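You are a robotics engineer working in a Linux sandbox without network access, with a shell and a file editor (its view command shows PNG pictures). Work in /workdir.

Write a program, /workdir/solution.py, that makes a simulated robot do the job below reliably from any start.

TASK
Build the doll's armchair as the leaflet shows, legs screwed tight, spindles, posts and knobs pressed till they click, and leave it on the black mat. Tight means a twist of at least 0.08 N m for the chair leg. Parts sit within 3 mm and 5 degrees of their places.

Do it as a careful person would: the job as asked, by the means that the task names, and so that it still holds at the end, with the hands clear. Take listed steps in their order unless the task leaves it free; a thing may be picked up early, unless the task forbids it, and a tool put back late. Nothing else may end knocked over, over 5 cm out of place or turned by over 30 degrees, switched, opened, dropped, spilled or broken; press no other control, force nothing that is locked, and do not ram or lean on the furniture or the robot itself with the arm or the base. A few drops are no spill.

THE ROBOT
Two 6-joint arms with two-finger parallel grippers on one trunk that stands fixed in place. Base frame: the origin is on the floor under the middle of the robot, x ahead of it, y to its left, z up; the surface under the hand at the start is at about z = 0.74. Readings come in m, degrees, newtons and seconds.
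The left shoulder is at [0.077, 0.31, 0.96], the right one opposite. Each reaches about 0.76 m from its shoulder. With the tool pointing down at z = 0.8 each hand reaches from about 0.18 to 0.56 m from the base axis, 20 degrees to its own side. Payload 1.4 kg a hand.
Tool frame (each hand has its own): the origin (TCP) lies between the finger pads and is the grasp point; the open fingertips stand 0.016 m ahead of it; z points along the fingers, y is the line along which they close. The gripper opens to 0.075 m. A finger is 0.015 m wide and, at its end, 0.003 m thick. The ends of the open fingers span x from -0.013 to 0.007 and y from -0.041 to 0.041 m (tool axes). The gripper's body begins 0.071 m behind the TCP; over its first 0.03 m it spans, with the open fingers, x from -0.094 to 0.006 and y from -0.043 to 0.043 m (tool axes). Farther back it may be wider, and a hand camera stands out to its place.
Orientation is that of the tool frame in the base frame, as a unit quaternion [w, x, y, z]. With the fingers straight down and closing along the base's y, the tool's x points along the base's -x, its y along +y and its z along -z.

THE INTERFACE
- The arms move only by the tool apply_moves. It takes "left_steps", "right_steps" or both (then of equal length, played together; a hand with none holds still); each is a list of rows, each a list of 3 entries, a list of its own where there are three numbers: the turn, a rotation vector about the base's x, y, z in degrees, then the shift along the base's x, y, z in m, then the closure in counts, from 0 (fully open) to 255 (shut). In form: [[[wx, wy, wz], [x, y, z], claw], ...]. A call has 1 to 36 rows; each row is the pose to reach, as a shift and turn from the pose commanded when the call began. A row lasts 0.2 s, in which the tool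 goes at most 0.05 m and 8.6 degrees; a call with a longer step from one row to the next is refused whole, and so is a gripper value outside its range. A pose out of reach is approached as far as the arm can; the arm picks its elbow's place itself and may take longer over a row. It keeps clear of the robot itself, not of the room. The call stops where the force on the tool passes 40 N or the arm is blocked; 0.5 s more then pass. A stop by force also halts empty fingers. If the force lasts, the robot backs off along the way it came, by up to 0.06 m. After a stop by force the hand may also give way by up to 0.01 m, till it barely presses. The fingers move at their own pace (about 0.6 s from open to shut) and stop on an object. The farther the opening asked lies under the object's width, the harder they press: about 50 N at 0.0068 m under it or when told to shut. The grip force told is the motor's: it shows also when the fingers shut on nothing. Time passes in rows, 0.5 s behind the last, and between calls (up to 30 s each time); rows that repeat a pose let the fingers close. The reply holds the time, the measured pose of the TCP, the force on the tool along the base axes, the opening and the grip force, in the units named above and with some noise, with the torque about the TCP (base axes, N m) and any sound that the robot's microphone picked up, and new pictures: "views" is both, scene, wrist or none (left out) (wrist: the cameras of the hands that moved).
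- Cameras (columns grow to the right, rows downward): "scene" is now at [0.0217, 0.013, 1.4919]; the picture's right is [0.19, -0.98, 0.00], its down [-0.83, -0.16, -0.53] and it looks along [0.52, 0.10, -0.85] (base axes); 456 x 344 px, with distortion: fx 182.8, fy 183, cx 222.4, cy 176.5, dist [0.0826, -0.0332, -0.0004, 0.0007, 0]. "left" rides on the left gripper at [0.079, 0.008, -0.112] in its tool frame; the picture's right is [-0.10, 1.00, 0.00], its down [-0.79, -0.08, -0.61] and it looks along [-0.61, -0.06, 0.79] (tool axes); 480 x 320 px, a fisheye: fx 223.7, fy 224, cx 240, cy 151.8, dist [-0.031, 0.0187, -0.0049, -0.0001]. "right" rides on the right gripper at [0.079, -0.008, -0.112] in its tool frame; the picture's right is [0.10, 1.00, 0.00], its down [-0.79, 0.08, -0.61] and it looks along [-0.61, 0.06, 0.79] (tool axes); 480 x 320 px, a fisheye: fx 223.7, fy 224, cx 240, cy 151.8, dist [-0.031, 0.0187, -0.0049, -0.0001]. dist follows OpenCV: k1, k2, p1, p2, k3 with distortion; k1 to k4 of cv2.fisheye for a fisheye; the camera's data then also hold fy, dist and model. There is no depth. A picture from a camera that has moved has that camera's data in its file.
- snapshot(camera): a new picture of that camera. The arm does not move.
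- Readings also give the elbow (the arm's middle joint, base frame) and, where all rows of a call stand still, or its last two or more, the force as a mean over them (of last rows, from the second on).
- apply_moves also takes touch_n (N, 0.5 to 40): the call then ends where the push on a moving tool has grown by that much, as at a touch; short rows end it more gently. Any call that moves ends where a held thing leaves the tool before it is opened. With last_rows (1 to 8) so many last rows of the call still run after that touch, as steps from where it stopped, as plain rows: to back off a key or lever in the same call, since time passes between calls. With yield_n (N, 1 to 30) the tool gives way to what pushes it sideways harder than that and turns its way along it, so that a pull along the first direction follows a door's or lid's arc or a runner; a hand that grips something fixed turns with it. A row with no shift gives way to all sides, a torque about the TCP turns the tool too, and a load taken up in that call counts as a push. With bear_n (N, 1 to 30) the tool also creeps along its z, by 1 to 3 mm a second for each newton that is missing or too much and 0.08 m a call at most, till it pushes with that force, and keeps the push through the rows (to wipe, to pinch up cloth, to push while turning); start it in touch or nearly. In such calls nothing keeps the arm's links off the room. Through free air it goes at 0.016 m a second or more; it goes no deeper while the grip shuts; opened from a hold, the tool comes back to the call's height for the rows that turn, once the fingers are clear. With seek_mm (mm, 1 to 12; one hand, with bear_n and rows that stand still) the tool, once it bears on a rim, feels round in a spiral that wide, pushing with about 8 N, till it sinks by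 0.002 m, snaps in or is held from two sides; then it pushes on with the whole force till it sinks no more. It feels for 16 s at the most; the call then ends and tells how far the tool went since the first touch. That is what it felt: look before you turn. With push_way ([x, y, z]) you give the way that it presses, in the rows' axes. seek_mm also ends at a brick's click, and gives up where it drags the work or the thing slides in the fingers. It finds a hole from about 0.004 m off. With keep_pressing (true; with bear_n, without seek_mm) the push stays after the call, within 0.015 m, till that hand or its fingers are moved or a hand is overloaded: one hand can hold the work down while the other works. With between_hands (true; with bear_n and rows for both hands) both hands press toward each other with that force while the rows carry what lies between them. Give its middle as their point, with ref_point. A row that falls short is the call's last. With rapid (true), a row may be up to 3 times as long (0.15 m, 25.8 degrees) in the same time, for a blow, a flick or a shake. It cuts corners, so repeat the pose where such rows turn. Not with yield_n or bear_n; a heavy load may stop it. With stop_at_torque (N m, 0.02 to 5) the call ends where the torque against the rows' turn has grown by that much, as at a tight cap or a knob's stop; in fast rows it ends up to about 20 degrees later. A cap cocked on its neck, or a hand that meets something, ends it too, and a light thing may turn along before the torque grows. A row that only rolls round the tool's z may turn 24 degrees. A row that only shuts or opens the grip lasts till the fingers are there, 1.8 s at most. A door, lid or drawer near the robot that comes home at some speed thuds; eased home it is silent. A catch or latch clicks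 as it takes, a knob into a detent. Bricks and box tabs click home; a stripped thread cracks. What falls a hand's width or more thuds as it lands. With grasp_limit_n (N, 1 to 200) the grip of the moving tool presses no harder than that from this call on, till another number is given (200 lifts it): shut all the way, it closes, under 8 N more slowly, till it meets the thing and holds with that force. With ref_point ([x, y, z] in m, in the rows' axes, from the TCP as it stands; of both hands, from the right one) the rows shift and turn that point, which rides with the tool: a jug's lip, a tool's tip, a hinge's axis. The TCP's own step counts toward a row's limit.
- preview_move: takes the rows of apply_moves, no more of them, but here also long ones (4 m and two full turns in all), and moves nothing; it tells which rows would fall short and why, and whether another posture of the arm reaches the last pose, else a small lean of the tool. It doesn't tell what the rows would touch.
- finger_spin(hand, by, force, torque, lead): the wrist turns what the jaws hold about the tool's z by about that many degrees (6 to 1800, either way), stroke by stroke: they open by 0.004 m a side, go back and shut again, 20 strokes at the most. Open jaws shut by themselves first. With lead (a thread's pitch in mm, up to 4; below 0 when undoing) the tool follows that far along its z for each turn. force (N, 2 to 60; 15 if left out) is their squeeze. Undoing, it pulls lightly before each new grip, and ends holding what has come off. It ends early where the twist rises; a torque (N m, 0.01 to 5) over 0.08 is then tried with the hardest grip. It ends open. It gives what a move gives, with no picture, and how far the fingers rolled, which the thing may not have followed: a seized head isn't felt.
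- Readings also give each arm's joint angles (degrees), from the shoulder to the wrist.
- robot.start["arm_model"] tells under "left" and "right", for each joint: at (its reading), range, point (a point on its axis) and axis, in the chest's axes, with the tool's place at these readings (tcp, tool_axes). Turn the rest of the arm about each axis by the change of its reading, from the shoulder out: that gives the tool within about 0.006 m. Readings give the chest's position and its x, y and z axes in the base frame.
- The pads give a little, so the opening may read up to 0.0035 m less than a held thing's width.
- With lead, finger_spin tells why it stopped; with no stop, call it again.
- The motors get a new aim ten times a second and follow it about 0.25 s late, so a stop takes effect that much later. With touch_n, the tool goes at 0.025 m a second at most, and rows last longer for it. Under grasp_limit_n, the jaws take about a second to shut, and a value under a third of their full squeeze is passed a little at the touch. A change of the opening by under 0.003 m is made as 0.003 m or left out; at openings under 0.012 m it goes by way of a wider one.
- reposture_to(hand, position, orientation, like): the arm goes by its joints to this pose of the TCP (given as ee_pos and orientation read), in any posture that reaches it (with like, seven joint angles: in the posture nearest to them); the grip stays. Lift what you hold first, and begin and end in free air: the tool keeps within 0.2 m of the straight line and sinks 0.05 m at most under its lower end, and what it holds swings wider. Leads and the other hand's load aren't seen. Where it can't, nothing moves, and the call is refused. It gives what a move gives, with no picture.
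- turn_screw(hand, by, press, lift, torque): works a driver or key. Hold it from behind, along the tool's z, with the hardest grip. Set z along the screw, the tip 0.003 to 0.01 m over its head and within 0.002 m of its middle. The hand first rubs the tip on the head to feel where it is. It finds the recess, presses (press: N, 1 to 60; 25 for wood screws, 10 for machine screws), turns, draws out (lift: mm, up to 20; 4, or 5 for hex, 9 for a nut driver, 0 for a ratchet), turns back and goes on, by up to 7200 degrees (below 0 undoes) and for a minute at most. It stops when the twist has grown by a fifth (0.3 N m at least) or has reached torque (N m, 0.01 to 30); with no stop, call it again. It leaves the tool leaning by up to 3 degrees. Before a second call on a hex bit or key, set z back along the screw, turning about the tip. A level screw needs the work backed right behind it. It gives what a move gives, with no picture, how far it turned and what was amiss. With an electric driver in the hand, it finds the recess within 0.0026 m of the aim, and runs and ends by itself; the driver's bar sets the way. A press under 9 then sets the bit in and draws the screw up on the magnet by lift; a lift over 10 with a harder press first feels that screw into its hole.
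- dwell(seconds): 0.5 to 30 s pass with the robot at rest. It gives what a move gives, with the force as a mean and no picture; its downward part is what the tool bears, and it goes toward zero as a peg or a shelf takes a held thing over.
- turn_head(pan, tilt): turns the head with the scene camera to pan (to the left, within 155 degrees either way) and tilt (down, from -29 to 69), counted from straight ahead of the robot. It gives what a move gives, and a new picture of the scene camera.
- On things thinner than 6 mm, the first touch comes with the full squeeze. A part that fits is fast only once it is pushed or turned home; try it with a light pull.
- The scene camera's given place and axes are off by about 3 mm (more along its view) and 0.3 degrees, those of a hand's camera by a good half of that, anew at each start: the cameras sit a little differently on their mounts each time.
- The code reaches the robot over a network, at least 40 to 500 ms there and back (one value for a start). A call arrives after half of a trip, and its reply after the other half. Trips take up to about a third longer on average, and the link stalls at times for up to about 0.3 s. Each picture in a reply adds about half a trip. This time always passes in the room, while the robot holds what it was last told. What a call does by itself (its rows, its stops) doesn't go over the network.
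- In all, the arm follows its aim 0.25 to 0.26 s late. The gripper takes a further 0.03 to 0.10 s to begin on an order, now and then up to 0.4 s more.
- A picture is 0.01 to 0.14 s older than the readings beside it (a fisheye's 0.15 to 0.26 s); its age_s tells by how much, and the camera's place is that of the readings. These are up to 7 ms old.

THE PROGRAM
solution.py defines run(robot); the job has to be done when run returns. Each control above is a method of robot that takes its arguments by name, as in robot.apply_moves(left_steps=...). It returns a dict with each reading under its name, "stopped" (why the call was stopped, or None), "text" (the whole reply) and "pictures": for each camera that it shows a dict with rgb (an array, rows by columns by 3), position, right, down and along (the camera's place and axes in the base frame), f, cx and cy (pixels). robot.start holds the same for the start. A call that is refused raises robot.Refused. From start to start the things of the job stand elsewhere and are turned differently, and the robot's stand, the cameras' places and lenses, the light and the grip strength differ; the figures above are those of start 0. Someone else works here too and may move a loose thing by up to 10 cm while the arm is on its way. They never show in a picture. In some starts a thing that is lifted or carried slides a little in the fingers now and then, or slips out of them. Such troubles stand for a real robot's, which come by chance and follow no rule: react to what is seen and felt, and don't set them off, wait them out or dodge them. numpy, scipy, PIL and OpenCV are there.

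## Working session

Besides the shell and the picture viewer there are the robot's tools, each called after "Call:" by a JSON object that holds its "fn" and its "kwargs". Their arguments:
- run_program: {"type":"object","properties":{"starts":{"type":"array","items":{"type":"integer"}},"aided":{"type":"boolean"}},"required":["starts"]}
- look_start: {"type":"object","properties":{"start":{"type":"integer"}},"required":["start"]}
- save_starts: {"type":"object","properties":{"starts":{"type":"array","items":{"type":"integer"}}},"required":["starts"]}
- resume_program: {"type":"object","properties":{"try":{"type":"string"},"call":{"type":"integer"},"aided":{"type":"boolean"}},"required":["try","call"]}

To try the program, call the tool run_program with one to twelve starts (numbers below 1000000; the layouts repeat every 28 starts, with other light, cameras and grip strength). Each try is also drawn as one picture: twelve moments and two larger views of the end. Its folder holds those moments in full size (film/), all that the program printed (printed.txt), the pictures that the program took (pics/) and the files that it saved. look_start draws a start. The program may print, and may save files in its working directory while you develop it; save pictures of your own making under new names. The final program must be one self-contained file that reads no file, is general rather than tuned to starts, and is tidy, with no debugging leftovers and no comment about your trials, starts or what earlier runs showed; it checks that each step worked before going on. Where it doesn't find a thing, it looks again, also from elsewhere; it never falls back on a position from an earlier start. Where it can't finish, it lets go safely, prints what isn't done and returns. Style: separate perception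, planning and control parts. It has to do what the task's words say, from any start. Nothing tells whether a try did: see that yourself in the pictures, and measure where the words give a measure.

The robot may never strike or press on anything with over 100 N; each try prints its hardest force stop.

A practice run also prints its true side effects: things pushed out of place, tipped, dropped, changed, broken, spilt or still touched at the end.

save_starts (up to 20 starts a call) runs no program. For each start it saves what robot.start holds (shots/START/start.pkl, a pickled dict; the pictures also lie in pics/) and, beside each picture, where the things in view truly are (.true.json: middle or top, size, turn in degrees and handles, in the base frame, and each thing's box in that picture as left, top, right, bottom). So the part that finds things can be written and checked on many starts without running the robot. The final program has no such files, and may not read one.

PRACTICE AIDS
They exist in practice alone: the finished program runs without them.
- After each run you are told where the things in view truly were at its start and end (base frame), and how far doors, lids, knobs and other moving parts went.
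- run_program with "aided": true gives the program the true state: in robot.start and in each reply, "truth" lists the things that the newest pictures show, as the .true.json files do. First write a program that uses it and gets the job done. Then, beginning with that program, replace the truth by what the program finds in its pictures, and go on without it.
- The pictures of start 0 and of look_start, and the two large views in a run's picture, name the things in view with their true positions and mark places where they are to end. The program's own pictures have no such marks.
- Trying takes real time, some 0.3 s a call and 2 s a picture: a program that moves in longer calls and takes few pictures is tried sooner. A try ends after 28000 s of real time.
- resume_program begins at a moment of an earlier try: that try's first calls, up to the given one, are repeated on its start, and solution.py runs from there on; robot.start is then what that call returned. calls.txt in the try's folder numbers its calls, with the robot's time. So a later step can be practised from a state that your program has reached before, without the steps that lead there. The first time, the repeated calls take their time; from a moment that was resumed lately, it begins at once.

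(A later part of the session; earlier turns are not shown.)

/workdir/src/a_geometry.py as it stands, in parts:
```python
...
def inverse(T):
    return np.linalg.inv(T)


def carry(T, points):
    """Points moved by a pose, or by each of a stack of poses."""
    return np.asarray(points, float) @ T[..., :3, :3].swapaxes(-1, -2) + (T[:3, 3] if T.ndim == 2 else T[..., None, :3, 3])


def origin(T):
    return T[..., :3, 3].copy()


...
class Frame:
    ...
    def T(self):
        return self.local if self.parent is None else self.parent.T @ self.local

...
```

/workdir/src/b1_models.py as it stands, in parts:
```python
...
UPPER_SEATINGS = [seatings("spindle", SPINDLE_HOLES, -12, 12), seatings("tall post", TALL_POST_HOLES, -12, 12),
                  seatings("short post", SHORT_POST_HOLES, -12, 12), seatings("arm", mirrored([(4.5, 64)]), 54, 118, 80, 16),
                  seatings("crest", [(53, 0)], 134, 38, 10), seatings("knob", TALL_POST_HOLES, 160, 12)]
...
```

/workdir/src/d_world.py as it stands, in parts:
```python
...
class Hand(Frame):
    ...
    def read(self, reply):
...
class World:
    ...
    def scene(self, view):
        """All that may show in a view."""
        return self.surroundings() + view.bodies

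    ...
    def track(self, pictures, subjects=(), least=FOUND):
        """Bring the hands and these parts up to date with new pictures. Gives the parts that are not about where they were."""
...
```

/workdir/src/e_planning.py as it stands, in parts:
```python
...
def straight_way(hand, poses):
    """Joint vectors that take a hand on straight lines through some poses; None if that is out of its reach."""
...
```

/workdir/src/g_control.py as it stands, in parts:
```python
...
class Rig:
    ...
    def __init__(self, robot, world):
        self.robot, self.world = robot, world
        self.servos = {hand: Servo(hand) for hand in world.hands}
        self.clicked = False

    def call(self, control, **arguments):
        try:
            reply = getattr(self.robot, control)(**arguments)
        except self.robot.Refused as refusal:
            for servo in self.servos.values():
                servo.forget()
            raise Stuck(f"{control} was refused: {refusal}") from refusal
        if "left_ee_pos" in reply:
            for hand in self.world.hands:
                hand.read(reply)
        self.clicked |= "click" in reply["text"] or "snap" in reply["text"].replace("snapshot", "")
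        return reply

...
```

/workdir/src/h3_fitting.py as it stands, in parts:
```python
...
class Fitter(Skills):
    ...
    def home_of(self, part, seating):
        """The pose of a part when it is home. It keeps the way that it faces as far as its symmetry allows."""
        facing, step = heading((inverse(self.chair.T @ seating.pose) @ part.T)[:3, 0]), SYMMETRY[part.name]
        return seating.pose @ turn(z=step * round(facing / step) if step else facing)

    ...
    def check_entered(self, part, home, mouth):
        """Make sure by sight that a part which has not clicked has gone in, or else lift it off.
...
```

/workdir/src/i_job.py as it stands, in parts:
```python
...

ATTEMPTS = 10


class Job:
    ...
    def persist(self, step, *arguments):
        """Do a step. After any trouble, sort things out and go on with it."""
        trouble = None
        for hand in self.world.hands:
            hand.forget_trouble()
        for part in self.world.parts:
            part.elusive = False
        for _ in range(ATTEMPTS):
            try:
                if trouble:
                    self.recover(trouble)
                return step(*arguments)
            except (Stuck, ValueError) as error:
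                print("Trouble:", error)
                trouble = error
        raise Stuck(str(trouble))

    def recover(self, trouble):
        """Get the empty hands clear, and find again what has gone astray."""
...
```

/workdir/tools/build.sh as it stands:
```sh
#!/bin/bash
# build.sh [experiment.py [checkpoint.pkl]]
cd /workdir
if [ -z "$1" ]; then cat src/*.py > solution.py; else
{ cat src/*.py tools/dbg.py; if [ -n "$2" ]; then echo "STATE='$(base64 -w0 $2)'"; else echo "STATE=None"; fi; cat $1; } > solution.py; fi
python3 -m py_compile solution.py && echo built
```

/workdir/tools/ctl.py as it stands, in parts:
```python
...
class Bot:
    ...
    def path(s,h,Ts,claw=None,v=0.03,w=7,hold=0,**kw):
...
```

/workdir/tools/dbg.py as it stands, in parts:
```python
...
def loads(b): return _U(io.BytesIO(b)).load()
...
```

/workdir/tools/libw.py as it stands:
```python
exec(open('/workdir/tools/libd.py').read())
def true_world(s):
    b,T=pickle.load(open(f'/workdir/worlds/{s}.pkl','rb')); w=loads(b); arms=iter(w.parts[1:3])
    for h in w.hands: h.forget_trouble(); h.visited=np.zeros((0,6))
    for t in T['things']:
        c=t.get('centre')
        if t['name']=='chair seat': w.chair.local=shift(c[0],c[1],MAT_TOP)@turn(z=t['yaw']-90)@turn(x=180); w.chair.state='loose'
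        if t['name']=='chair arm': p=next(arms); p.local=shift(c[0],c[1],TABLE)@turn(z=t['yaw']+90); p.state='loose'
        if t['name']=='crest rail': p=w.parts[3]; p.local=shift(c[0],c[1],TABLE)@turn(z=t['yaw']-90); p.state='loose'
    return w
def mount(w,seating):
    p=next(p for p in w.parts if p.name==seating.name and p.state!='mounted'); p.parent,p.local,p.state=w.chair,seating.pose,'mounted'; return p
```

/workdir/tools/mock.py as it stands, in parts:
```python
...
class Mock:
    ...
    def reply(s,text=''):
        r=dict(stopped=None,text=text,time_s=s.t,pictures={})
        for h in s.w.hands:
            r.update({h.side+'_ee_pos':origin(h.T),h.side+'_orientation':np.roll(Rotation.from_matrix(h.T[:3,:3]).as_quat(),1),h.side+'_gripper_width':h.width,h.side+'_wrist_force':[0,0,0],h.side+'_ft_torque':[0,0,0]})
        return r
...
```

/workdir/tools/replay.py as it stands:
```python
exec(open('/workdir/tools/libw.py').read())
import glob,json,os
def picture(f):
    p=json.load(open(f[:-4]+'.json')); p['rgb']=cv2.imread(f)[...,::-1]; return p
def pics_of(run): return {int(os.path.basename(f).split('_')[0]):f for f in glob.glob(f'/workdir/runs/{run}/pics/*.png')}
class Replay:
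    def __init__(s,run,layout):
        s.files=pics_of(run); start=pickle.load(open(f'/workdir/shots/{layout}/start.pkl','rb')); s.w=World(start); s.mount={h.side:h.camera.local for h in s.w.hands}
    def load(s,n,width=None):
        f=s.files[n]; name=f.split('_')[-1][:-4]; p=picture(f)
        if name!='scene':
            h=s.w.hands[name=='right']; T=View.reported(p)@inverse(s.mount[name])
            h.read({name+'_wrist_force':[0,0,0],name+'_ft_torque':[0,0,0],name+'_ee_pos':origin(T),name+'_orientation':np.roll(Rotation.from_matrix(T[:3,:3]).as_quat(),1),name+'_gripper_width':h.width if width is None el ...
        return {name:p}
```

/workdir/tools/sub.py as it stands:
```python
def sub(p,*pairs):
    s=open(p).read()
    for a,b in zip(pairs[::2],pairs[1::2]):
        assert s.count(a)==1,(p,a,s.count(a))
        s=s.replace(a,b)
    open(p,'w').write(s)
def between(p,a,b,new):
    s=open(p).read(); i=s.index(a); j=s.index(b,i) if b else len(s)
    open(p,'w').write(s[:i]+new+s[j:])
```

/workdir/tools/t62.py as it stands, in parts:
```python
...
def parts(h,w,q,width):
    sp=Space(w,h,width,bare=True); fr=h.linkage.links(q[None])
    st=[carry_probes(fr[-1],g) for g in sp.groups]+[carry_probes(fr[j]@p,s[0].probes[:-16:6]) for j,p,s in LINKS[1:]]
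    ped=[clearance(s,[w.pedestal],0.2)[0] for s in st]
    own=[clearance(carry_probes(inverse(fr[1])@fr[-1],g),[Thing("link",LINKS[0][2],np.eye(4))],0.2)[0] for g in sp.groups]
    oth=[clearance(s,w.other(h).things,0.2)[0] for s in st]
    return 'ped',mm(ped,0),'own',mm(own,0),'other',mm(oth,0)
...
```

Call:
{"fn": "run_program", "kwargs": {"starts": [180,182]}}

```text
start 180: the program ran to its end; ended at 2163 s after 882 calls; force stops 0; side effects: none; picture: runs/025_start180/film.png
truly, at the start (base frame, m): black mat top [0.43, 0.138, 0.742], turned -90.0 degrees; chair seat middle [0.411, 0.138, 0.757], turned 98.0 degrees; chair arm middle [0.444, 0.312, 0.747], turned 107.0 degrees; chair arm middle [0.439, 0.456, 0.747], turned -46.0 degrees; crest rail middle [0.33, -0.18, 0.753], turned -146.0 degrees; chair leg middle [0.54, 0.477, 0.796], turned 90.0 degrees; chair leg middle [0.54, 0.421, 0.796], turned 90.0 degrees; chair leg middle [0.54, 0.365, 0.796], turned 90.0 degrees; chair leg middle [0.54, 0.309, 0.796], turned 90.0 degrees; dark back spindle middle [0.43, -0.051, 0.826], turned -90.0 degrees; dark back spindle middle [0.43, -0.097, 0.826], turned -90.0 degrees; dark back spindle middle [0.43, -0.143, 0.826], turned -90.0 degrees; tall back post middle [0.54, -0.146, 0.84], turned -90.0 degrees; tall back post middle [0.54, -0.194, 0.84], turned -90.0 degrees; short arm post middle [0.54, -0.05, 0.789], turned -90.0 degrees; short arm post middle [0.54, -0.098, 0.789], turned -90.0 degrees
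truly, at the end (base frame, m): chair seat middle [0.429, 0.133, 0.846], turned -134.0 degrees; chair arm middle [0.477, 0.176, 0.922], turned -134.0 degrees; chair arm middle [0.388, 0.084, 0.922], turned -134.0 degrees; crest rail middle [0.467, 0.096, 1.007], turned -134.0 degrees; chair leg middle [0.345, 0.125, 0.792], turned -134.0 degrees; chair leg middle [0.427, 0.046, 0.792], turned 166.0 degrees; dark back spindle middle [0.488, 0.117, 0.926], turned -44.0 degrees; dark back spindle middle [0.467, 0.096, 0.926], turned -29.0 degrees; dark back spindle middle [0.446, 0.074, 0.926], turned -82.0 degrees; tall back post middle [0.512, 0.142, 0.94], turned -88.0 degrees; tall back post middle [0.423, 0.05, 0.94], turned -59.0 degrees; short arm post middle [0.448, 0.203, 0.889], turned -104.0 degrees; short arm post middle [0.359, 0.111, 0.889], turned -59.0 degrees; acorn knob middle [0.423, 0.05, 1.034], turned 176.0 degrees; acorn knob middle [0.512, 0.142, 1.034], turned -172.0 degrees; dark segment middle [0.445, -0.685, 0.75], turned -176.0 degrees
Trouble: no free way for the left hand
Trouble: no free way for the left hand
Trouble: the knob is not where it should be
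engaged [ 0.6 -0.3  3.7] ['left']
FORCED depth error
scrub [ 1.1 -0.7 16.2]
scrub [ 1.8 -1.1 16.3]
scrub [ 1.4 -0.  16.8]
scrub [ 0.9 -0.7 16.4]
scrub [ 2.2  0.2 16.8]
Trouble: the knob does not find its place
engaged [ 0.5 -0.5  5.9] ['left']
The chair is built and stands on the mat.

start 182: the program ran to its end; ended at 1833 s after 896 calls; force stops 0; side effects: none; picture: runs/025_start182/film.png
truly, at the start (base frame, m): black mat top [0.43, 0.088, 0.742], turned -90.0 degrees; chair seat middle [0.417, 0.093, 0.757], turned 99.0 degrees; chair arm middle [0.285, 0.384, 0.747], turned 42.0 degrees; chair arm middle [0.412, 0.507, 0.747], turned -113.0 degrees; crest rail middle [0.291, -0.209, 0.753], turned 90.0 degrees; chair leg middle [0.54, 0.427, 0.796], turned 90.0 degrees; chair leg middle [0.54, 0.371, 0.796], turned 90.0 degrees; chair leg middle [0.54, 0.315, 0.796], turned 90.0 degrees; chair leg middle [0.54, 0.259, 0.796], turned 90.0 degrees; dark back spindle middle [0.43, -0.102, 0.826], turned -90.0 degrees; dark back spindle middle [0.43, -0.147, 0.826], turned -90.0 degrees; dark back spindle middle [0.43, -0.193, 0.826], turned -90.0 degrees; tall back post middle [0.54, -0.196, 0.84], turned -90.0 degrees; tall back post middle [0.54, -0.245, 0.84], turned -90.0 degrees; short arm post middle [0.54, -0.1, 0.789], turned -90.0 degrees; short arm post middle [0.54, -0.148, 0.789], turned -90.0 degrees
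truly, at the end (base frame, m): black mat top [0.43, 0.088, 0.742], turned -90.0 degrees; chair seat middle [0.448, 0.073, 0.846], turned -136.0 degrees; chair arm middle [0.497, 0.114, 0.922], turned -136.0 degrees; chair arm middle [0.405, 0.026, 0.922], turned -136.0 degrees; crest rail middle [0.485, 0.035, 1.007], turned 44.0 degrees; chair leg middle [0.364, 0.069, 0.792], turned -136.0 degrees; chair leg middle [0.456, 0.157, 0.792], turned -166.0 degrees; chair leg middle [0.442, -0.013, 0.792], turned 179.0 degrees; dark back spindle middle [0.506, 0.056, 0.926], turned -59.0 degrees; dark back spindle middle [0.485, 0.035, 0.926], turned -15.0 degrees; dark back spindle middle [0.463, 0.014, 0.926], turned -60.0 degrees; tall back post middle [0.531, 0.079, 0.94], turned -32.0 degrees; tall back post middle [0.438, -0.009, 0.94], turned -47.0 degrees; short arm post middle [0.47, 0.143, 0.889], turned -47.0 degrees; short arm post middle [0.378, 0.055, 0.889], turned -61.0 degrees; acorn knob middle [0.438, -0.009, 1.034], turned -107.0 degrees
engaged [0.3 0.4 4.9] ['left']
FORCED depth error
scrub [ 3.6 -0.3 15.5]
scrub [ 3.6  0.2 16.6]
scrub [ 3.1  0.  16.5]
scrub [ 3.4  0.3 16.6]
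scrub [ 3.1 -0.4 16.5]
Trouble: the knob does not find its place
scrub [ 5.2  0.5 13.2]
scrub [ 2.6 -0.2 13.4]
scrub [ 2.5  1.5 12.9]
scrub [ 2.8  1.6 13.2]
scrub [ 3.5  1.3 12.9]
Trouble: the knob does not find its place
scrub [ 1.6  0.8 11.4]
engaged [-1.1 -0.   2.8] ['right']
The chair is built and stands on the mat.
```

```bash
cd /workdir; export OMP_NUM_THREADS=1; python3 - <<'E'
import cv2,glob,os,numpy as np
f=sorted(glob.glob('/workdir/runs/025_start182/pics/*scene.png'),key=lambda f:int(os.path.basename(f).split('_')[0]))[-1]
im=cv2.imread(f); cv2.imwrite('/workdir/view/b.png',cv2.resize(im[50:220,130:330],None,fx=5,fy=5,interpolation=cv2.INTER_CUBIC)); print(f)
E
ls -l --time-style=full-iso runs/025_start18*/film.png runs/025_start18*/pics/000_scene.png runs/024_start*/film.png | awk '{print $7,$9}'
cat > tools/t116.py <<'E'
exec(open('/workdir/tools/replay.py').read())
R=Replay('024_start180',12); R.w,R.mount=loads(open('/tmp/w180b.pkl','rb').read()); w=R.w; L,Rt=w.hands; k=w.parts[4]
seat=max(UPPER_SEATINGS[5],key=lambda s:origin(w.chair.T@s.pose)[0])
for n in (875,883,888,896): w.track(R.load(n,0.0185),[k,w.chair])
class Fake:
    world=w
    def pictures(s,*c): return R.load(908,0.0185)
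    def glide(s,hand,*poses,**kw): print('glide',origin(poses[-1])-hand.position, straight_way(hand,poses) is not None)
f=Fitter(Fake()); R.load(908,0.0185); home=f.home_of(k,seat); b=k.local
try: f.check_entered(k,home,seat.mouths[0]); print('accepted')
except Stuck as e: print(e,e.part,(1000*carry(inverse(w.chair.T@home),k.position)).round(1),tw(k.local@k.grip.pose),tw(b@k.grip.pose))
E
python3 tools/t116.py
```

```text
/workdir/runs/025_start182/pics/956_scene.png
00:00:00.000000000 runs/024_start178/film.png
00:00:00.000000000 runs/024_start179/film.png
00:00:00.000000000 runs/024_start180/film.png
00:00:00.000000000 runs/024_start181/film.png
00:00:00.000000000 runs/024_start182/film.png
00:00:00.000000000 runs/024_start183/film.png
00:00:00.000000000 runs/024_start184/film.png
00:00:00.000000000 runs/024_start185/film.png
00:00:00.000000000 runs/024_start186/film.png
00:00:00.000000000 runs/024_start193/film.png
00:00:00.000000000 runs/024_start201/film.png
00:00:00.000000000 runs/024_start204/film.png
00:00:00.000000000 runs/025_start180/film.png
00:00:00.000000000 runs/025_start180/pics/000_scene.png
00:00:00.000000000 runs/025_start182/film.png
00:00:00.000000000 runs/025_start182/pics/000_scene.png
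glide [0.    0.    0.027] True
the knob has missed its place None [-11.7   2.6   3.4] r[  4.22 -10.18  -2.83] t[-0.6  0.5 -1.3] r[  2.08 -12.59  -0.27] t[ 0.5  0.4 -0.4]
```

View /workdir/view/b.png

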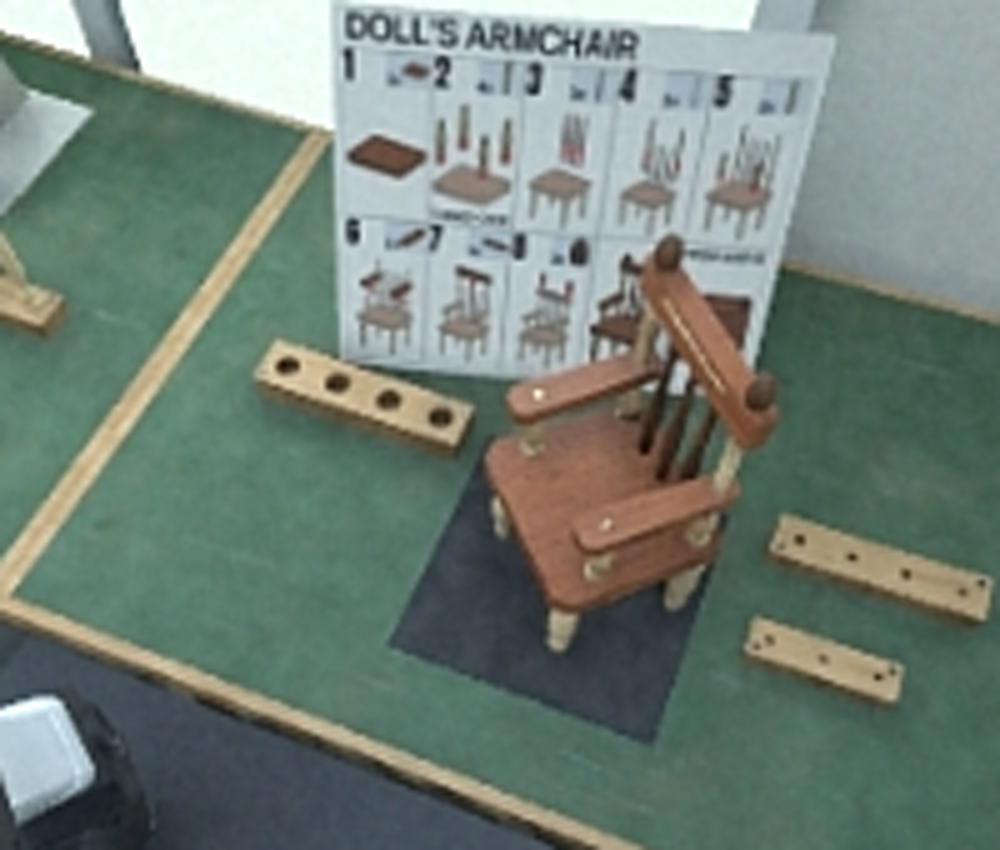

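```bash
cd /workdir; export OMP_NUM_THREADS=1; cat > /tmp/e2.py <<'E'
exec(open('/workdir/tools/sub.py').read())
sub('src/g_control.py',
'''        self.clicked = False

    def call(''','''        self.clicked, self.time = False, 0.0

    def call(''',
'''        self.clicked |= "click"''','''        self.time = reply.get("time_s", self.time)
        self.clicked |= "click"''')
sub('src/i_job.py',
'''ATTEMPTS = 10
''','''ATTEMPTS = 10
PATIENCE = 4000
''',
'''After any trouble, sort things out and go on with it."""''','''After any trouble, sort things out and go on with it, unless the job has lasted too many seconds."""''',
'''                trouble = error
''','''                trouble = error
            if self.rig.time > PATIENCE:
                break
''')
E
python3 /tmp/e2.py; bash tools/build.sh; awk 'length>140' solution.py | wc -l; diff solution.py bak/solution_run24.py | grep '^[<>]' | cut -c1-150; tail -14 solution.py; cp -r src bak/src_run26; cp solution.py bak/solution_run26.py; (timeout 100 python3 tools/mock.py 3 fast 2>&1 | tail -4)
```

```text
built
0
<     def keep_range(self, before):
<         """Put a held part back to its earlier distance from the hand's camera. One picture hardly tells how far off a small thing is."""
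<         eye, middle = origin(self.parent.camera.local), self.shapes[0].centre
<         sight = carry(self.local, middle) - eye
<         self.local = shift(*unit(sight) * length(carry(before, middle) - eye) - sight) @ self.local
< 
<         for part, before, _ in priors[len(hands):]:
<             if part in missing:
<                 continue
<             if part.is_long and part.state in ("loose", "held"):
>         for part in subjects:
>             if part.is_long and part.state in ("loose", "held") and part not in missing:
<             elif (part.name, part.state) == ("knob", "held") and sum(outline.support(part)[1] > 10 for outline in outlines) < 2:
<                 part.keep_range(before)
<         self.clicked, self.time = False, 0.0
>         self.clicked = False
<         self.time = reply.get("time_s", self.time)
< KNOB_BESIDE_POST = 0.012
<     def check_entered(self, part, home, mouth):
<         """Make sure by sight that a part which has not clicked has gone in, or else lift it off.
< 
<         A knob may have slid down beside its post. Then it touches that, which tells how it truly sits in the hand.
<         """
<         hand, part.doubt = part.parent, widen(part.doubt, 3 * part.drift())
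<         self.watch(part)
<         aside = (part.position - origin(self.chair.T @ home)) * (1, 1, 0)
<         if part.name == "knob" and length(aside) > KNOB_BESIDE_POST / 2:
<             part.local = inverse(hand.T) @ shift(*unit(aside) * max(KNOB_BESIDE_POST - length(aside), 0)) @ part.T
<         elif self.is_past(part, home, mouth):
<             return
<         self.glide(hand, shift(z=mouth + 0.015) @ hand.T, step=0.006, free=False)
<         raise Stuck(f"the {part.name} has missed its place")
< 
<             self.check_entered(part, home, seating.mouths[0])
>             part.doubt = widen(part.doubt, 3 * part.drift())
>             self.watch(part)
>             if not self.is_past(part, home, seating.mouths[0]):
>                 raise Stuck(f"the {part.name} is not in its hole")
< PATIENCE = 4000
<         """Do a step. After any trouble, sort things out and go on with it, unless the job has lasted too many seconds."""
>         """Do a step. After any trouble, sort things out and go on with it."""
<             if self.rig.time > PATIENCE:
<                 break
        return undone + ["standing the chair on the mat"] * (not self.world.stands_on_mat())


def run(robot):
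    job = Job(Rig(robot, World(robot.start)))
    try:
        job.get_ready()
        job.assemble()
    except Stuck as trouble:
        print("Giving up:", trouble)
    finally:
        job.clear_away()
    undone = job.left_undone()
    print("Not done: " + ", ".join(undone) if undone else "The chair is built and stands on the mat.")
```

Call:
{"fn": "run_program", "kwargs": {"starts": [208,187,188,189,190,191,192,194,195,197]}}

```text
start 208: the program ran to its end; ended at 1790 s after 792 calls; force stops 0; side effects: none; picture: runs/026_start208/film.png
truly, at the start (base frame, m): black mat top [0.43, 0.138, 0.742], turned -90.0 degrees; chair seat middle [0.411, 0.138, 0.757], turned 98.0 degrees; chair arm middle [0.444, 0.312, 0.747], turned 107.0 degrees; chair arm middle [0.439, 0.456, 0.747], turned -46.0 degrees; crest rail middle [0.33, -0.18, 0.753], turned -146.0 degrees; chair leg middle [0.54, 0.477, 0.796], turned 90.0 degrees; chair leg middle [0.54, 0.421, 0.796], turned 90.0 degrees; chair leg middle [0.54, 0.365, 0.796], turned 90.0 degrees; chair leg middle [0.54, 0.309, 0.796], turned 90.0 degrees; dark back spindle middle [0.43, -0.051, 0.826], turned -90.0 degrees; dark back spindle middle [0.43, -0.097, 0.826], turned -90.0 degrees; dark back spindle middle [0.43, -0.143, 0.826], turned -90.0 degrees; tall back post middle [0.54, -0.146, 0.84], turned -90.0 degrees; tall back post middle [0.54, -0.194, 0.84], turned -90.0 degrees; short arm post middle [0.54, -0.05, 0.789], turned -90.0 degrees; short arm post middle [0.54, -0.098, 0.789], turned -90.0 degrees
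truly, at the end (base frame, m): chair seat middle [0.417, 0.135, 0.846], turned -120.0 degrees; chair arm middle [0.453, 0.188, 0.922], turned -120.0 degrees; chair arm middle [0.389, 0.077, 0.922], turned -120.0 degrees; crest rail middle [0.463, 0.109, 1.007], turned -120.0 degrees; chair leg middle [0.338, 0.106, 0.792], turned -119.0 degrees; chair leg middle [0.401, 0.218, 0.792], turned -14.0 degrees; chair leg middle [0.437, 0.05, 0.792], turned -179.0 degrees; dark back spindle middle [0.478, 0.135, 0.926], turned -44.0 degrees; dark back spindle middle [0.463, 0.108, 0.926], turned -15.0 degrees; dark back spindle middle [0.448, 0.082, 0.926], turned -59.0 degrees; tall back post middle [0.495, 0.164, 0.94], turned -91.0 degrees; tall back post middle [0.431, 0.053, 0.94], turned -45.0 degrees; short arm post middle [0.418, 0.208, 0.889], turned -105.0 degrees; short arm post middle [0.355, 0.096, 0.889], turned -60.0 degrees; acorn knob middle [0.432, 0.053, 1.034], turned -177.0 degrees; acorn knob middle [0.495, 0.164, 1.034], turned 168.0 degrees
The chair is built and stands on the mat.

start 187: the program ran to its end; ended at 1867 s after 817 calls; force stops 0; side effects: none; picture: runs/026_start187/film.png
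truly, at the start (base frame, m): black mat top [0.33, 0.088, 0.742], turned -90.0 degrees; chair seat middle [0.334, 0.08, 0.757], turned 97.0 degrees; chair arm middle [0.307, 0.327, 0.747], turned 35.0 degrees; chair arm middle [0.427, 0.527, 0.747], turned -38.0 degrees; crest rail middle [0.599, -0.297, 0.753], turned 146.0 degrees; chair leg middle [0.44, 0.427, 0.796], turned 90.0 degrees; chair leg middle [0.44, 0.371, 0.796], turned 90.0 degrees; chair leg middle [0.44, 0.315, 0.796], turned 90.0 degrees; chair leg middle [0.44, 0.259, 0.796], turned 90.0 degrees; dark back spindle middle [0.33, -0.102, 0.826], turned -90.0 degrees; dark back spindle middle [0.33, -0.147, 0.826], turned -90.0 degrees; dark back spindle middle [0.33, -0.193, 0.826], turned -90.0 degrees; tall back post middle [0.44, -0.196, 0.84], turned -90.0 degrees; tall back post middle [0.44, -0.245, 0.84], turned -90.0 degrees; short arm post middle [0.44, -0.1, 0.789], turned -90.0 degrees; short arm post middle [0.44, -0.148, 0.789], turned -90.0 degrees
truly, at the end (base frame, m): chair seat middle [0.31, 0.076, 0.846], turned -90.0 degrees; chair arm middle [0.314, 0.012, 0.922], turned -90.0 degrees; chair arm middle [0.314, 0.14, 0.922], turned -90.0 degrees; crest rail middle [0.363, 0.077, 1.007], turned -90.0 degrees; chair leg middle [0.255, 0.012, 0.792], turned -60.0 degrees; chair leg middle [0.255, 0.14, 0.792], turned -89.0 degrees; dark back spindle middle [0.363, 0.107, 0.926], turned -30.0 degrees; dark back spindle middle [0.363, 0.077, 0.926], turned -1.0 degrees; dark back spindle middle [0.363, 0.047, 0.926], turned -31.0 degrees; tall back post middle [0.363, 0.141, 0.94], turned -44.0 degrees; tall back post middle [0.363, 0.013, 0.94], turned -29.0 degrees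; short arm post middle [0.275, 0.14, 0.889], turned -72.0 degrees; short arm post middle [0.275, 0.012, 0.889], turned -45.0 degrees; acorn knob middle [0.363, 0.141, 1.034], turned 98.0 degrees; acorn knob middle [0.363, 0.013, 1.034], turned -78.0 degrees; red finial middle [0.27, 0.695, 0.751], turned -90.0 degrees
Trouble: the seat is not where it should be
The chair is built and stands on the mat.

start 188: the program ran to its end; ended at 2152 s after 867 calls; force stops 0; side effects: none; picture: runs/026_start188/film.png
truly, at the start (base frame, m): black mat top [0.43, -0.012, 0.742], turned -90.0 degrees; chair seat middle [0.407, 0.004, 0.757], turned 86.0 degrees; chair arm middle [0.285, 0.187, 0.747], turned -110.0 degrees; chair arm middle [0.38, 0.296, 0.747], turned -67.0 degrees; crest rail middle [0.32, -0.372, 0.753], turned -123.0 degrees; chair leg middle [0.54, 0.327, 0.796], turned 90.0 degrees; chair leg middle [0.54, 0.271, 0.796], turned 90.0 degrees; chair leg middle [0.54, 0.215, 0.796], turned 90.0 degrees; chair leg middle [0.54, 0.159, 0.796], turned 90.0 degrees; dark back spindle middle [0.43, -0.202, 0.826], turned -90.0 degrees; dark back spindle middle [0.43, -0.247, 0.826], turned -90.0 degrees; dark back spindle middle [0.43, -0.293, 0.826], turned -90.0 degrees; tall back post middle [0.54, -0.296, 0.84], turned -90.0 degrees; tall back post middle [0.54, -0.345, 0.84], turned -90.0 degrees; short arm post middle [0.54, -0.2, 0.789], turned -90.0 degrees; short arm post middle [0.54, -0.248, 0.789], turned -90.0 degrees
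truly, at the end (base frame, m): chair seat middle [0.43, -0.016, 0.846], turned -137.0 degrees; chair arm middle [0.48, 0.024, 0.922], turned -137.0 degrees; chair arm middle [0.385, -0.063, 0.922], turned -137.0 degrees; crest rail middle [0.465, -0.054, 1.007], turned -137.0 degrees; chair leg middle [0.345, -0.019, 0.792], turned -137.0 degrees; chair leg middle [0.439, 0.068, 0.792], turned -166.0 degrees; chair leg middle [0.423, -0.103, 0.792], turned -77.0 degrees; dark back spindle middle [0.488, -0.034, 0.926], turned -62.0 degrees; dark back spindle middle [0.466, -0.055, 0.926], turned -32.0 degrees; dark back spindle middle [0.444, -0.075, 0.926], turned -47.0 degrees; tall back post middle [0.512, -0.011, 0.94], turned -2.0 degrees; tall back post middle [0.419, -0.098, 0.94], turned -48.0 degrees; short arm post middle [0.452, 0.053, 0.889], turned -48.0 degrees; short arm post middle [0.359, -0.034, 0.889], turned -46.0 degrees; acorn knob middle [0.419, -0.098, 1.034], turned 46.0 degrees; acorn knob middle [0.512, -0.011, 1.034], turned 151.0 degrees
The chair is built and stands on the mat.

start 189: the program ran to its end; ended at 3507 s after 1682 calls; force stops 0; side effects: none; picture: runs/026_start189/film.png
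truly, at the start (base frame, m): black mat top [0.43, -0.012, 0.742], turned -90.0 degrees; chair seat middle [0.427, -0.013, 0.757], turned 88.0 degrees; chair arm middle [0.302, 0.145, 0.747], turned 123.0 degrees; chair arm middle [0.307, 0.275, 0.747], turned -155.0 degrees; crest rail middle [0.327, -0.222, 0.753], turned -23.0 degrees; chair leg middle [0.54, 0.327, 0.796], turned 90.0 degrees; chair leg middle [0.54, 0.271, 0.796], turned 90.0 degrees; chair leg middle [0.54, 0.215, 0.796], turned 90.0 degrees; chair leg middle [0.54, 0.159, 0.796], turned 90.0 degrees; dark back spindle middle [0.43, -0.202, 0.826], turned -90.0 degrees; dark back spindle middle [0.43, -0.247, 0.826], turned -90.0 degrees; dark back spindle middle [0.43, -0.293, 0.826], turned -90.0 degrees; tall back post middle [0.54, -0.296, 0.84], turned -90.0 degrees; tall back post middle [0.54, -0.345, 0.84], turned -90.0 degrees; short arm post middle [0.54, -0.2, 0.789], turned -90.0 degrees; short arm post middle [0.54, -0.248, 0.789], turned -90.0 degrees
truly, at the end (base frame, m): black mat top [0.43, -0.012, 0.742], turned -90.0 degrees; chair seat middle [0.397, 0.01, 0.846], turned -105.0 degrees; chair arm middle [0.46, 0.342, 0.761], turned 57.0 degrees; chair arm middle [0.384, -0.053, 0.922], turned -105.0 degrees; crest rail middle [0.327, -0.222, 0.753], turned -23.0 degrees; chair leg middle [0.327, -0.038, 0.792], turned -90.0 degrees; chair leg middle [0.361, 0.086, 0.792], turned -135.0 degrees; chair leg middle [0.437, -0.068, 0.792], turned -45.0 degrees; chair leg middle [0.471, 0.056, 0.792], turned -46.0 degrees; dark back spindle middle [0.456, 0.025, 0.926], turned -45.0 degrees; dark back spindle middle [0.448, -0.004, 0.926], turned -2.0 degrees; dark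 back spindle middle [0.44, -0.033, 0.926], turned -15.0 degrees; tall back post middle [0.465, 0.057, 0.94], turned 29.0 degrees; tall back post middle [0.431, -0.066, 0.94], turned -31.0 degrees; short arm post middle [0.38, 0.081, 0.889], turned -32.0 degrees; short arm post middle [0.346, -0.043, 0.889], turned -31.0 degrees
Trouble: the short post is not home
Trouble: the arm is not where it should be
Trouble: the arm is not where it should be
Trouble: the arm is not found
Trouble: the arm is not found
Trouble: the arm is not found
Trouble: the arm is not found
Trouble: the arm is not where it should be
Trouble: the arm is not found
Trouble: the arm is not found
Trouble: the arm is not found
Trouble: the arm is not found
Giving up: the arm is not found
Not done: 1 x arm, 1 x crest, 2 x knob

start 190: the program ran to its end; ended at 1873 s after 801 calls; force stops 0; side effects: none; picture: runs/026_start190/film.png
truly, at the start (base frame, m): black mat top [0.38, 0.088, 0.742], turned -90.0 degrees; chair seat middle [0.359, 0.1, 0.757], turned 83.0 degrees; chair arm middle [0.384, 0.318, 0.747], turned 20.0 degrees; chair arm middle [0.686, 0.436, 0.747], turned 146.0 degrees; crest rail middle [0.262, -0.139, 0.753], turned -76.0 degrees; chair leg middle [0.49, 0.427, 0.796], turned 90.0 degrees; chair leg middle [0.49, 0.371, 0.796], turned 90.0 degrees; chair leg middle [0.49, 0.315, 0.796], turned 90.0 degrees; chair leg middle [0.49, 0.259, 0.796], turned 90.0 degrees; dark back spindle middle [0.38, -0.102, 0.826], turned -90.0 degrees; dark back spindle middle [0.38, -0.147, 0.826], turned -90.0 degrees; dark back spindle middle [0.38, -0.193, 0.826], turned -90.0 degrees; tall back post middle [0.49, -0.196, 0.84], turned -90.0 degrees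; tall back post middle [0.49, -0.245, 0.84], turned -90.0 degrees; short arm post middle [0.49, -0.1, 0.789], turned -90.0 degrees; short arm post middle [0.49, -0.148, 0.789], turned -90.0 degrees
truly, at the end (base frame, m): chair seat middle [0.362, 0.066, 0.846], turned -89.0 degrees; chair arm middle [0.367, 0.002, 0.922], turned -89.0 degrees; chair arm middle [0.366, 0.13, 0.922], turned -89.0 degrees; crest rail middle [0.415, 0.067, 1.007], turned -89.0 degrees; chair leg middle [0.308, 0.001, 0.792], turned -89.0 degrees; chair leg middle [0.306, 0.129, 0.792], turned -116.0 degrees; dark back spindle middle [0.414, 0.097, 0.926], turned -44.0 degrees; dark back spindle middle [0.415, 0.067, 0.926], turned -14.0 degrees; dark back spindle middle [0.415, 0.037, 0.926], turned -29.0 degrees; tall back post middle [0.414, 0.131, 0.94], turned 15.0 degrees; tall back post middle [0.416, 0.003, 0.94], turned -29.0 degrees; short arm post middle [0.326, 0.129, 0.889], turned -15.0 degrees; short arm post middle [0.328, 0.001, 0.889], turned -29.0 degrees; acorn knob middle [0.414, 0.131, 1.034], turned 103.0 degrees; acorn knob middle [0.416, 0.003, 1.034], turned 134.0 degrees; red finial middle [0.32, 0.695, 0.751], turned -90.0 degrees
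The chair is built and stands on the mat.

start 191: the program crashed; ended at 3056 s after 1453 calls; force stops 0; side effects: none; picture: runs/026_start191/film.png
truly, at the start (base frame, m): black mat top [0.43, 0.138, 0.742], turned -90.0 degrees; chair seat middle [0.44, 0.15, 0.757], turned 89.0 degrees; chair arm middle [0.415, 0.352, 0.747], turned 57.0 degrees; chair arm middle [0.274, 0.21, 0.748], turned 112.0 degrees; crest rail middle [0.346, -0.171, 0.753], turned 64.0 degrees; chair leg middle [0.54, 0.477, 0.796], turned 90.0 degrees; chair leg middle [0.54, 0.421, 0.796], turned 90.0 degrees; chair leg middle [0.54, 0.365, 0.796], turned 90.0 degrees; chair leg middle [0.54, 0.309, 0.796], turned 90.0 degrees; dark back spindle middle [0.43, -0.051, 0.826], turned -90.0 degrees; dark back spindle middle [0.43, -0.097, 0.826], turned -90.0 degrees; dark back spindle middle [0.43, -0.143, 0.826], turned -90.0 degrees; tall back post middle [0.54, -0.146, 0.84], turned -90.0 degrees; tall back post middle [0.54, -0.194, 0.84], turned -90.0 degrees; short arm post middle [0.54, -0.05, 0.789], turned -90.0 degrees; short arm post middle [0.54, -0.098, 0.789], turned -90.0 degrees
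truly, at the end (base frame, m): chair seat middle [0.435, 0.125, 0.846], turned -136.0 degrees; chair arm middle [0.484, 0.166, 0.922], turned -136.0 degrees; crest rail middle [0.472, 0.087, 1.007], turned 44.0 degrees; chair leg middle [0.43, 0.038, 0.792], turned 164.0 degrees; chair leg middle [0.522, 0.127, 0.792], turned -32.0 degrees; dark back spindle middle [0.493, 0.108, 0.926], turned -46.0 degrees; dark back spindle middle [0.471, 0.087, 0.926], turned -30.0 degrees; dark back spindle middle [0.45, 0.066, 0.926], turned -78.0 degrees; tall back post middle [0.517, 0.131, 0.94], turned -106.0 degrees; short arm post middle [0.456, 0.195, 0.889], turned -106.0 degrees; acorn knob middle [0.517, 0.131, 1.034], turned -28.0 degrees; bowl foot middle [0.55, -0.555, 0.754], turned -90.0 degrees; dark segment middle [0.445, -0.685, 0.75], turned -176.0 degrees; red segment middle [0.513, -0.685, 0.75], turned 177.0 degrees; pale segment middle [0.581, -0.685, 0.75], turned -179.0 degrees; leaflet middle [0.768, 0.171, 0.873], turned -92.0 degrees
not found
Trouble: the knob is not found
Trouble: the left hand was stopped: out of reach, approached as far as the arm can: row 8 (row 8: the arm can't take that pose from this posture; short by 0.035 m and 5.0 degrees)
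Trouble: the left hand was stopped: out of reach, approached as far as the arm can: row 7 (row 7: the arm can't take that pose from this posture; short by 0.023 m and 3.0 degrees)
Trouble: the left hand was stopped: out of reach, approached as far as the arm can: row 35 (row 35: joint 4 at its end (1 is at the shoulder); short by 0.027 m and 3.0 degrees)
  r = _umath_linalg.det(a, signature=signature)
Trouble: SVD did not converge
Trouble: SVD did not converge
Trouble: SVD did not converge
Giving up: SVD did not converge
Traceback (most recent call last):
  File "solution.py", line 3030, in run
    job.clear_away()
    ~~~~~~~~~~~~~~^^
  File "solution.py", line 3003, in clear_away
    if is_parked(hand) and not hand.held:
       ~~~~~~~~~^^^^^^
  File "solution.py", line 2276, in is_parked
    return gap(hand.T, parking(hand))[0] < 0.03
           ~~~^^^^^^^^^^^^^^^^^^^^^^^
  File "solution.py", line 117, in gap
    return length(origin(A) - origin(B)), length(rotvec_of(B[:3, :3] @ A[:3, :3].T))
                                                 ~~~~~~~~~^^^^^^^^^^^^^^^^^^^^^^^^^
  File "solution.py", line 73, in rotvec_of
    return np.degrees(Rotation.from_matrix(rotation).as_rotvec())
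                      ~~~~~~~~~~~~~~~~~~~~^^^^^^^^^^
  File "scipy/spatial/transform/_rotation.pyx", line 1159, in scipy.spatial.transform._rotation.Rotation.from_matrix
numpy.linalg.LinAlgError: SVD did not converge

start 192: the program ran to its end; ended at 2268 s after 967 calls; force stops 0; side effects: none; picture: runs/026_start192/film.png
truly, at the start (base frame, m): black mat top [0.38, -0.012, 0.742], turned -90.0 degrees; chair seat middle [0.401, -0.025, 0.757], turned 83.0 degrees; chair arm middle [0.313, 0.43, 0.747], turned 54.0 degrees; chair arm middle [0.205, -0.029, 0.747], turned -15.0 degrees; crest rail middle [0.268, -0.257, 0.753], turned 68.0 degrees; chair leg middle [0.49, 0.327, 0.796], turned 90.0 degrees; chair leg middle [0.49, 0.271, 0.796], turned 90.0 degrees; chair leg middle [0.49, 0.215, 0.796], turned 90.0 degrees; chair leg middle [0.49, 0.159, 0.796], turned 90.0 degrees; dark back spindle middle [0.38, -0.202, 0.826], turned -90.0 degrees; dark back spindle middle [0.38, -0.247, 0.826], turned -90.0 degrees; dark back spindle middle [0.38, -0.293, 0.826], turned -90.0 degrees; tall back post middle [0.49, -0.296, 0.84], turned -90.0 degrees; tall back post middle [0.49, -0.345, 0.84], turned -90.0 degrees; short arm post middle [0.49, -0.2, 0.789], turned -90.0 degrees; short arm post middle [0.49, -0.248, 0.789], turned -90.0 degrees
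truly, at the end (base frame, m): chair seat middle [0.387, -0.014, 0.846], turned -168.0 degrees; chair arm middle [0.325, -0.032, 0.922], turned -168.0 degrees; chair arm middle [0.451, -0.006, 0.922], turned 12.0 degrees; crest rail middle [0.398, -0.066, 1.007], turned 12.0 degrees; chair leg middle [0.313, 0.026, 0.792], turned -153.0 degrees; chair leg middle [0.337, -0.085, 0.792], turned 147.0 degrees; chair leg middle [0.462, -0.059, 0.792], turned -66.0 degrees; dark back spindle middle [0.428, -0.06, 0.926], turned -138.0 degrees; dark back spindle middle [0.398, -0.066, 0.926], turned -63.0 degrees; dark back spindle middle [0.369, -0.072, 0.926], turned -78.0 degrees; tall back post middle [0.461, -0.053, 0.94], turned -18.0 degrees; tall back post middle [0.336, -0.08, 0.94], turned -63.0 degrees; short arm post middle [0.443, 0.033, 0.889], turned -79.0 degrees; short arm post middle [0.317, 0.007, 0.889], turned -63.0 degrees; acorn knob middle [0.461, -0.053, 1.034], turned 105.0 degrees; acorn knob middle [0.336, -0.08, 1.034], turned 116.0 degrees
Trouble: the arm is not where it should be
Trouble: the arm is not where it should be
Trouble: no free way for the left hand
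Trouble: the knob cannot be fitted in this grip
The chair is built and stands on the mat.

start 194: the program ran to its end; ended at 1944 s after 843 calls; force stops 0; side effects: none; picture: runs/026_start194/film.png
truly, at the start (base frame, m): black mat top [0.43, 0.038, 0.742], turned -90.0 degrees; chair seat middle [0.414, 0.042, 0.757], turned 101.0 degrees; chair arm middle [0.593, 0.471, 0.747], turned 43.0 degrees; chair arm middle [0.328, 0.396, 0.747], turned -55.0 degrees; crest rail middle [0.326, -0.179, 0.753], turned -157.0 degrees; chair leg middle [0.54, 0.377, 0.796], turned 90.0 degrees; chair leg middle [0.54, 0.321, 0.796], turned 90.0 degrees; chair leg middle [0.54, 0.265, 0.796], turned 90.0 degrees; chair leg middle [0.54, 0.209, 0.796], turned 90.0 degrees; dark back spindle middle [0.43, -0.152, 0.826], turned -90.0 degrees; dark back spindle middle [0.43, -0.197, 0.826], turned -90.0 degrees; dark back spindle middle [0.43, -0.243, 0.826], turned -90.0 degrees; tall back post middle [0.54, -0.246, 0.84], turned -90.0 degrees; tall back post middle [0.54, -0.295, 0.84], turned -90.0 degrees; short arm post middle [0.54, -0.15, 0.789], turned -90.0 degrees; short arm post middle [0.54, -0.198, 0.789], turned -90.0 degrees
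truly, at the end (base frame, m): chair seat middle [0.427, 0.035, 0.846], turned -137.0 degrees; chair arm middle [0.383, -0.012, 0.922], turned -137.0 degrees; chair arm middle [0.477, 0.075, 0.922], turned -137.0 degrees; crest rail middle [0.462, -0.003, 1.007], turned -137.0 degrees; chair leg middle [0.342, 0.032, 0.792], turned -107.0 degrees; chair leg middle [0.42, -0.051, 0.792], turned 178.0 degrees; chair leg middle [0.514, 0.035, 0.792], turned -47.0 degrees; dark back spindle middle [0.485, 0.017, 0.926], turned -47.0 degrees; dark back spindle middle [0.463, -0.004, 0.926], turned -48.0 degrees; dark back spindle middle [0.441, -0.024, 0.926], turned -63.0 degrees; tall back post middle [0.51, 0.04, 0.94], turned -33.0 degrees; tall back post middle [0.416, -0.047, 0.94], turned -48.0 degrees; short arm post middle [0.45, 0.104, 0.889], turned -47.0 degrees; short arm post middle [0.356, 0.018, 0.889], turned -62.0 degrees; acorn knob middle [0.51, 0.04, 1.034], turned 110.0 degrees; acorn knob middle [0.416, -0.047, 1.034], turned 166.0 degrees
The chair is built and stands on the mat.

start 195: the program ran to its end; ended at 2184 s after 855 calls; force stops 0; side effects: none; picture: runs/026_start195/film.png
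truly, at the start (base frame, m): black mat top [0.43, -0.062, 0.742], turned -90.0 degrees; chair seat middle [0.429, -0.069, 0.757], turned 95.0 degrees; chair arm middle [0.247, 0.024, 0.747], turned 164.0 degrees; chair arm middle [0.428, 0.344, 0.747], turned 148.0 degrees; crest rail middle [0.48, -0.307, 0.753], turned 96.0 degrees; chair leg middle [0.54, 0.277, 0.796], turned 90.0 degrees; chair leg middle [0.54, 0.221, 0.796], turned 90.0 degrees; chair leg middle [0.54, 0.165, 0.796], turned 90.0 degrees; chair leg middle [0.54, 0.109, 0.796], turned 90.0 degrees; dark back spindle middle [0.43, -0.252, 0.826], turned -90.0 degrees; dark back spindle middle [0.43, -0.297, 0.826], turned -90.0 degrees; dark back spindle middle [0.43, -0.343, 0.826], turned -90.0 degrees; tall back post middle [0.54, -0.346, 0.84], turned -90.0 degrees; tall back post middle [0.54, -0.395, 0.84], turned -90.0 degrees; short arm post middle [0.54, -0.25, 0.789], turned -90.0 degrees; short arm post middle [0.54, -0.298, 0.789], turned -90.0 degrees
truly, at the end (base frame, m): black mat top [0.43, -0.062, 0.742], turned -90.0 degrees; chair seat middle [0.431, -0.054, 0.846], turned -119.0 degrees; chair arm middle [0.403, -0.112, 0.922], turned -120.0 degrees; chair arm middle [0.466, -0.001, 0.922], turned -120.0 degrees; crest rail middle [0.477, -0.08, 1.007], turned 61.0 degrees; chair leg middle [0.352, -0.083, 0.792], turned -90.0 degrees; chair leg middle [0.451, -0.139, 0.792], turned -45.0 degrees; chair leg middle [0.415, 0.029, 0.792], turned -47.0 degrees; chair leg middle [0.514, -0.027, 0.792], turned -62.0 degrees; dark back spindle middle [0.492, -0.054, 0.926], turned -46.0 degrees; dark back spindle middle [0.477, -0.08, 0.926], turned -14.0 degrees; dark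 back spindle middle [0.462, -0.106, 0.926], turned -30.0 degrees; tall back post middle [0.509, -0.024, 0.94], turned 15.0 degrees; tall back post middle [0.446, -0.136, 0.94], turned -30.0 degrees; short arm post middle [0.432, 0.019, 0.889], turned -45.0 degrees; short arm post middle [0.369, -0.092, 0.889], turned -45.0 degrees
The chair is built and stands on the mat.

start 197: the program ran to its end; ended at 1994 s after 802 calls; force stops 0; side effects: none; picture: runs/026_start197/film.png
truly, at the start (base frame, m): black mat top [0.38, 0.138, 0.742], turned -90.0 degrees; chair seat middle [0.398, 0.124, 0.757], turned 91.0 degrees; chair arm middle [0.379, 0.354, 0.747], turned 14.0 degrees; chair arm middle [0.257, 0.428, 0.747], turned 20.0 degrees; crest rail middle [0.361, -0.236, 0.753], turned -166.0 degrees; chair leg middle [0.49, 0.477, 0.796], turned 90.0 degrees; chair leg middle [0.49, 0.421, 0.796], turned 90.0 degrees; chair leg middle [0.49, 0.365, 0.796], turned 90.0 degrees; chair leg middle [0.49, 0.309, 0.796], turned 90.0 degrees; dark back spindle middle [0.38, -0.051, 0.826], turned -90.0 degrees; dark back spindle middle [0.38, -0.097, 0.826], turned -90.0 degrees; dark back spindle middle [0.38, -0.143, 0.826], turned -90.0 degrees; tall back post middle [0.49, -0.146, 0.84], turned -90.0 degrees; tall back post middle [0.49, -0.194, 0.84], turned -90.0 degrees; short arm post middle [0.49, -0.05, 0.789], turned -90.0 degrees; short arm post middle [0.49, -0.098, 0.789], turned -90.0 degrees
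truly, at the end (base frame, m): chair seat middle [0.334, 0.107, 0.846], turned -87.0 degrees; chair arm middle [0.342, 0.043, 0.922], turned -87.0 degrees; chair arm middle [0.335, 0.171, 0.922], turned -87.0 degrees; crest rail middle [0.387, 0.11, 1.007], turned 93.0 degrees; chair leg middle [0.283, 0.04, 0.792], turned -71.0 degrees; chair leg middle [0.275, 0.168, 0.792], turned 18.0 degrees; dark back spindle middle [0.385, 0.14, 0.926], turned -25.0 degrees; dark back spindle middle [0.387, 0.11, 0.926], turned -86.0 degrees; dark back spindle middle [0.389, 0.08, 0.926], turned -27.0 degrees; tall back post middle [0.383, 0.174, 0.94], turned -43.0 degrees; tall back post middle [0.391, 0.046, 0.94], turned -27.0 degrees; acorn knob middle [0.391, 0.046, 1.034], turned 148.0 degrees; acorn knob middle [0.383, 0.174, 1.034], turned 158.0 degrees; dark segment middle [0.395, -0.685, 0.75], turned -176.0 degrees; red finial middle [0.32, 0.745, 0.751], turned -90.0 degrees; bowl foot middle [0.5, -0.555, 0.754], turned -90.0 degrees
The chair is built and stands on the mat.
```

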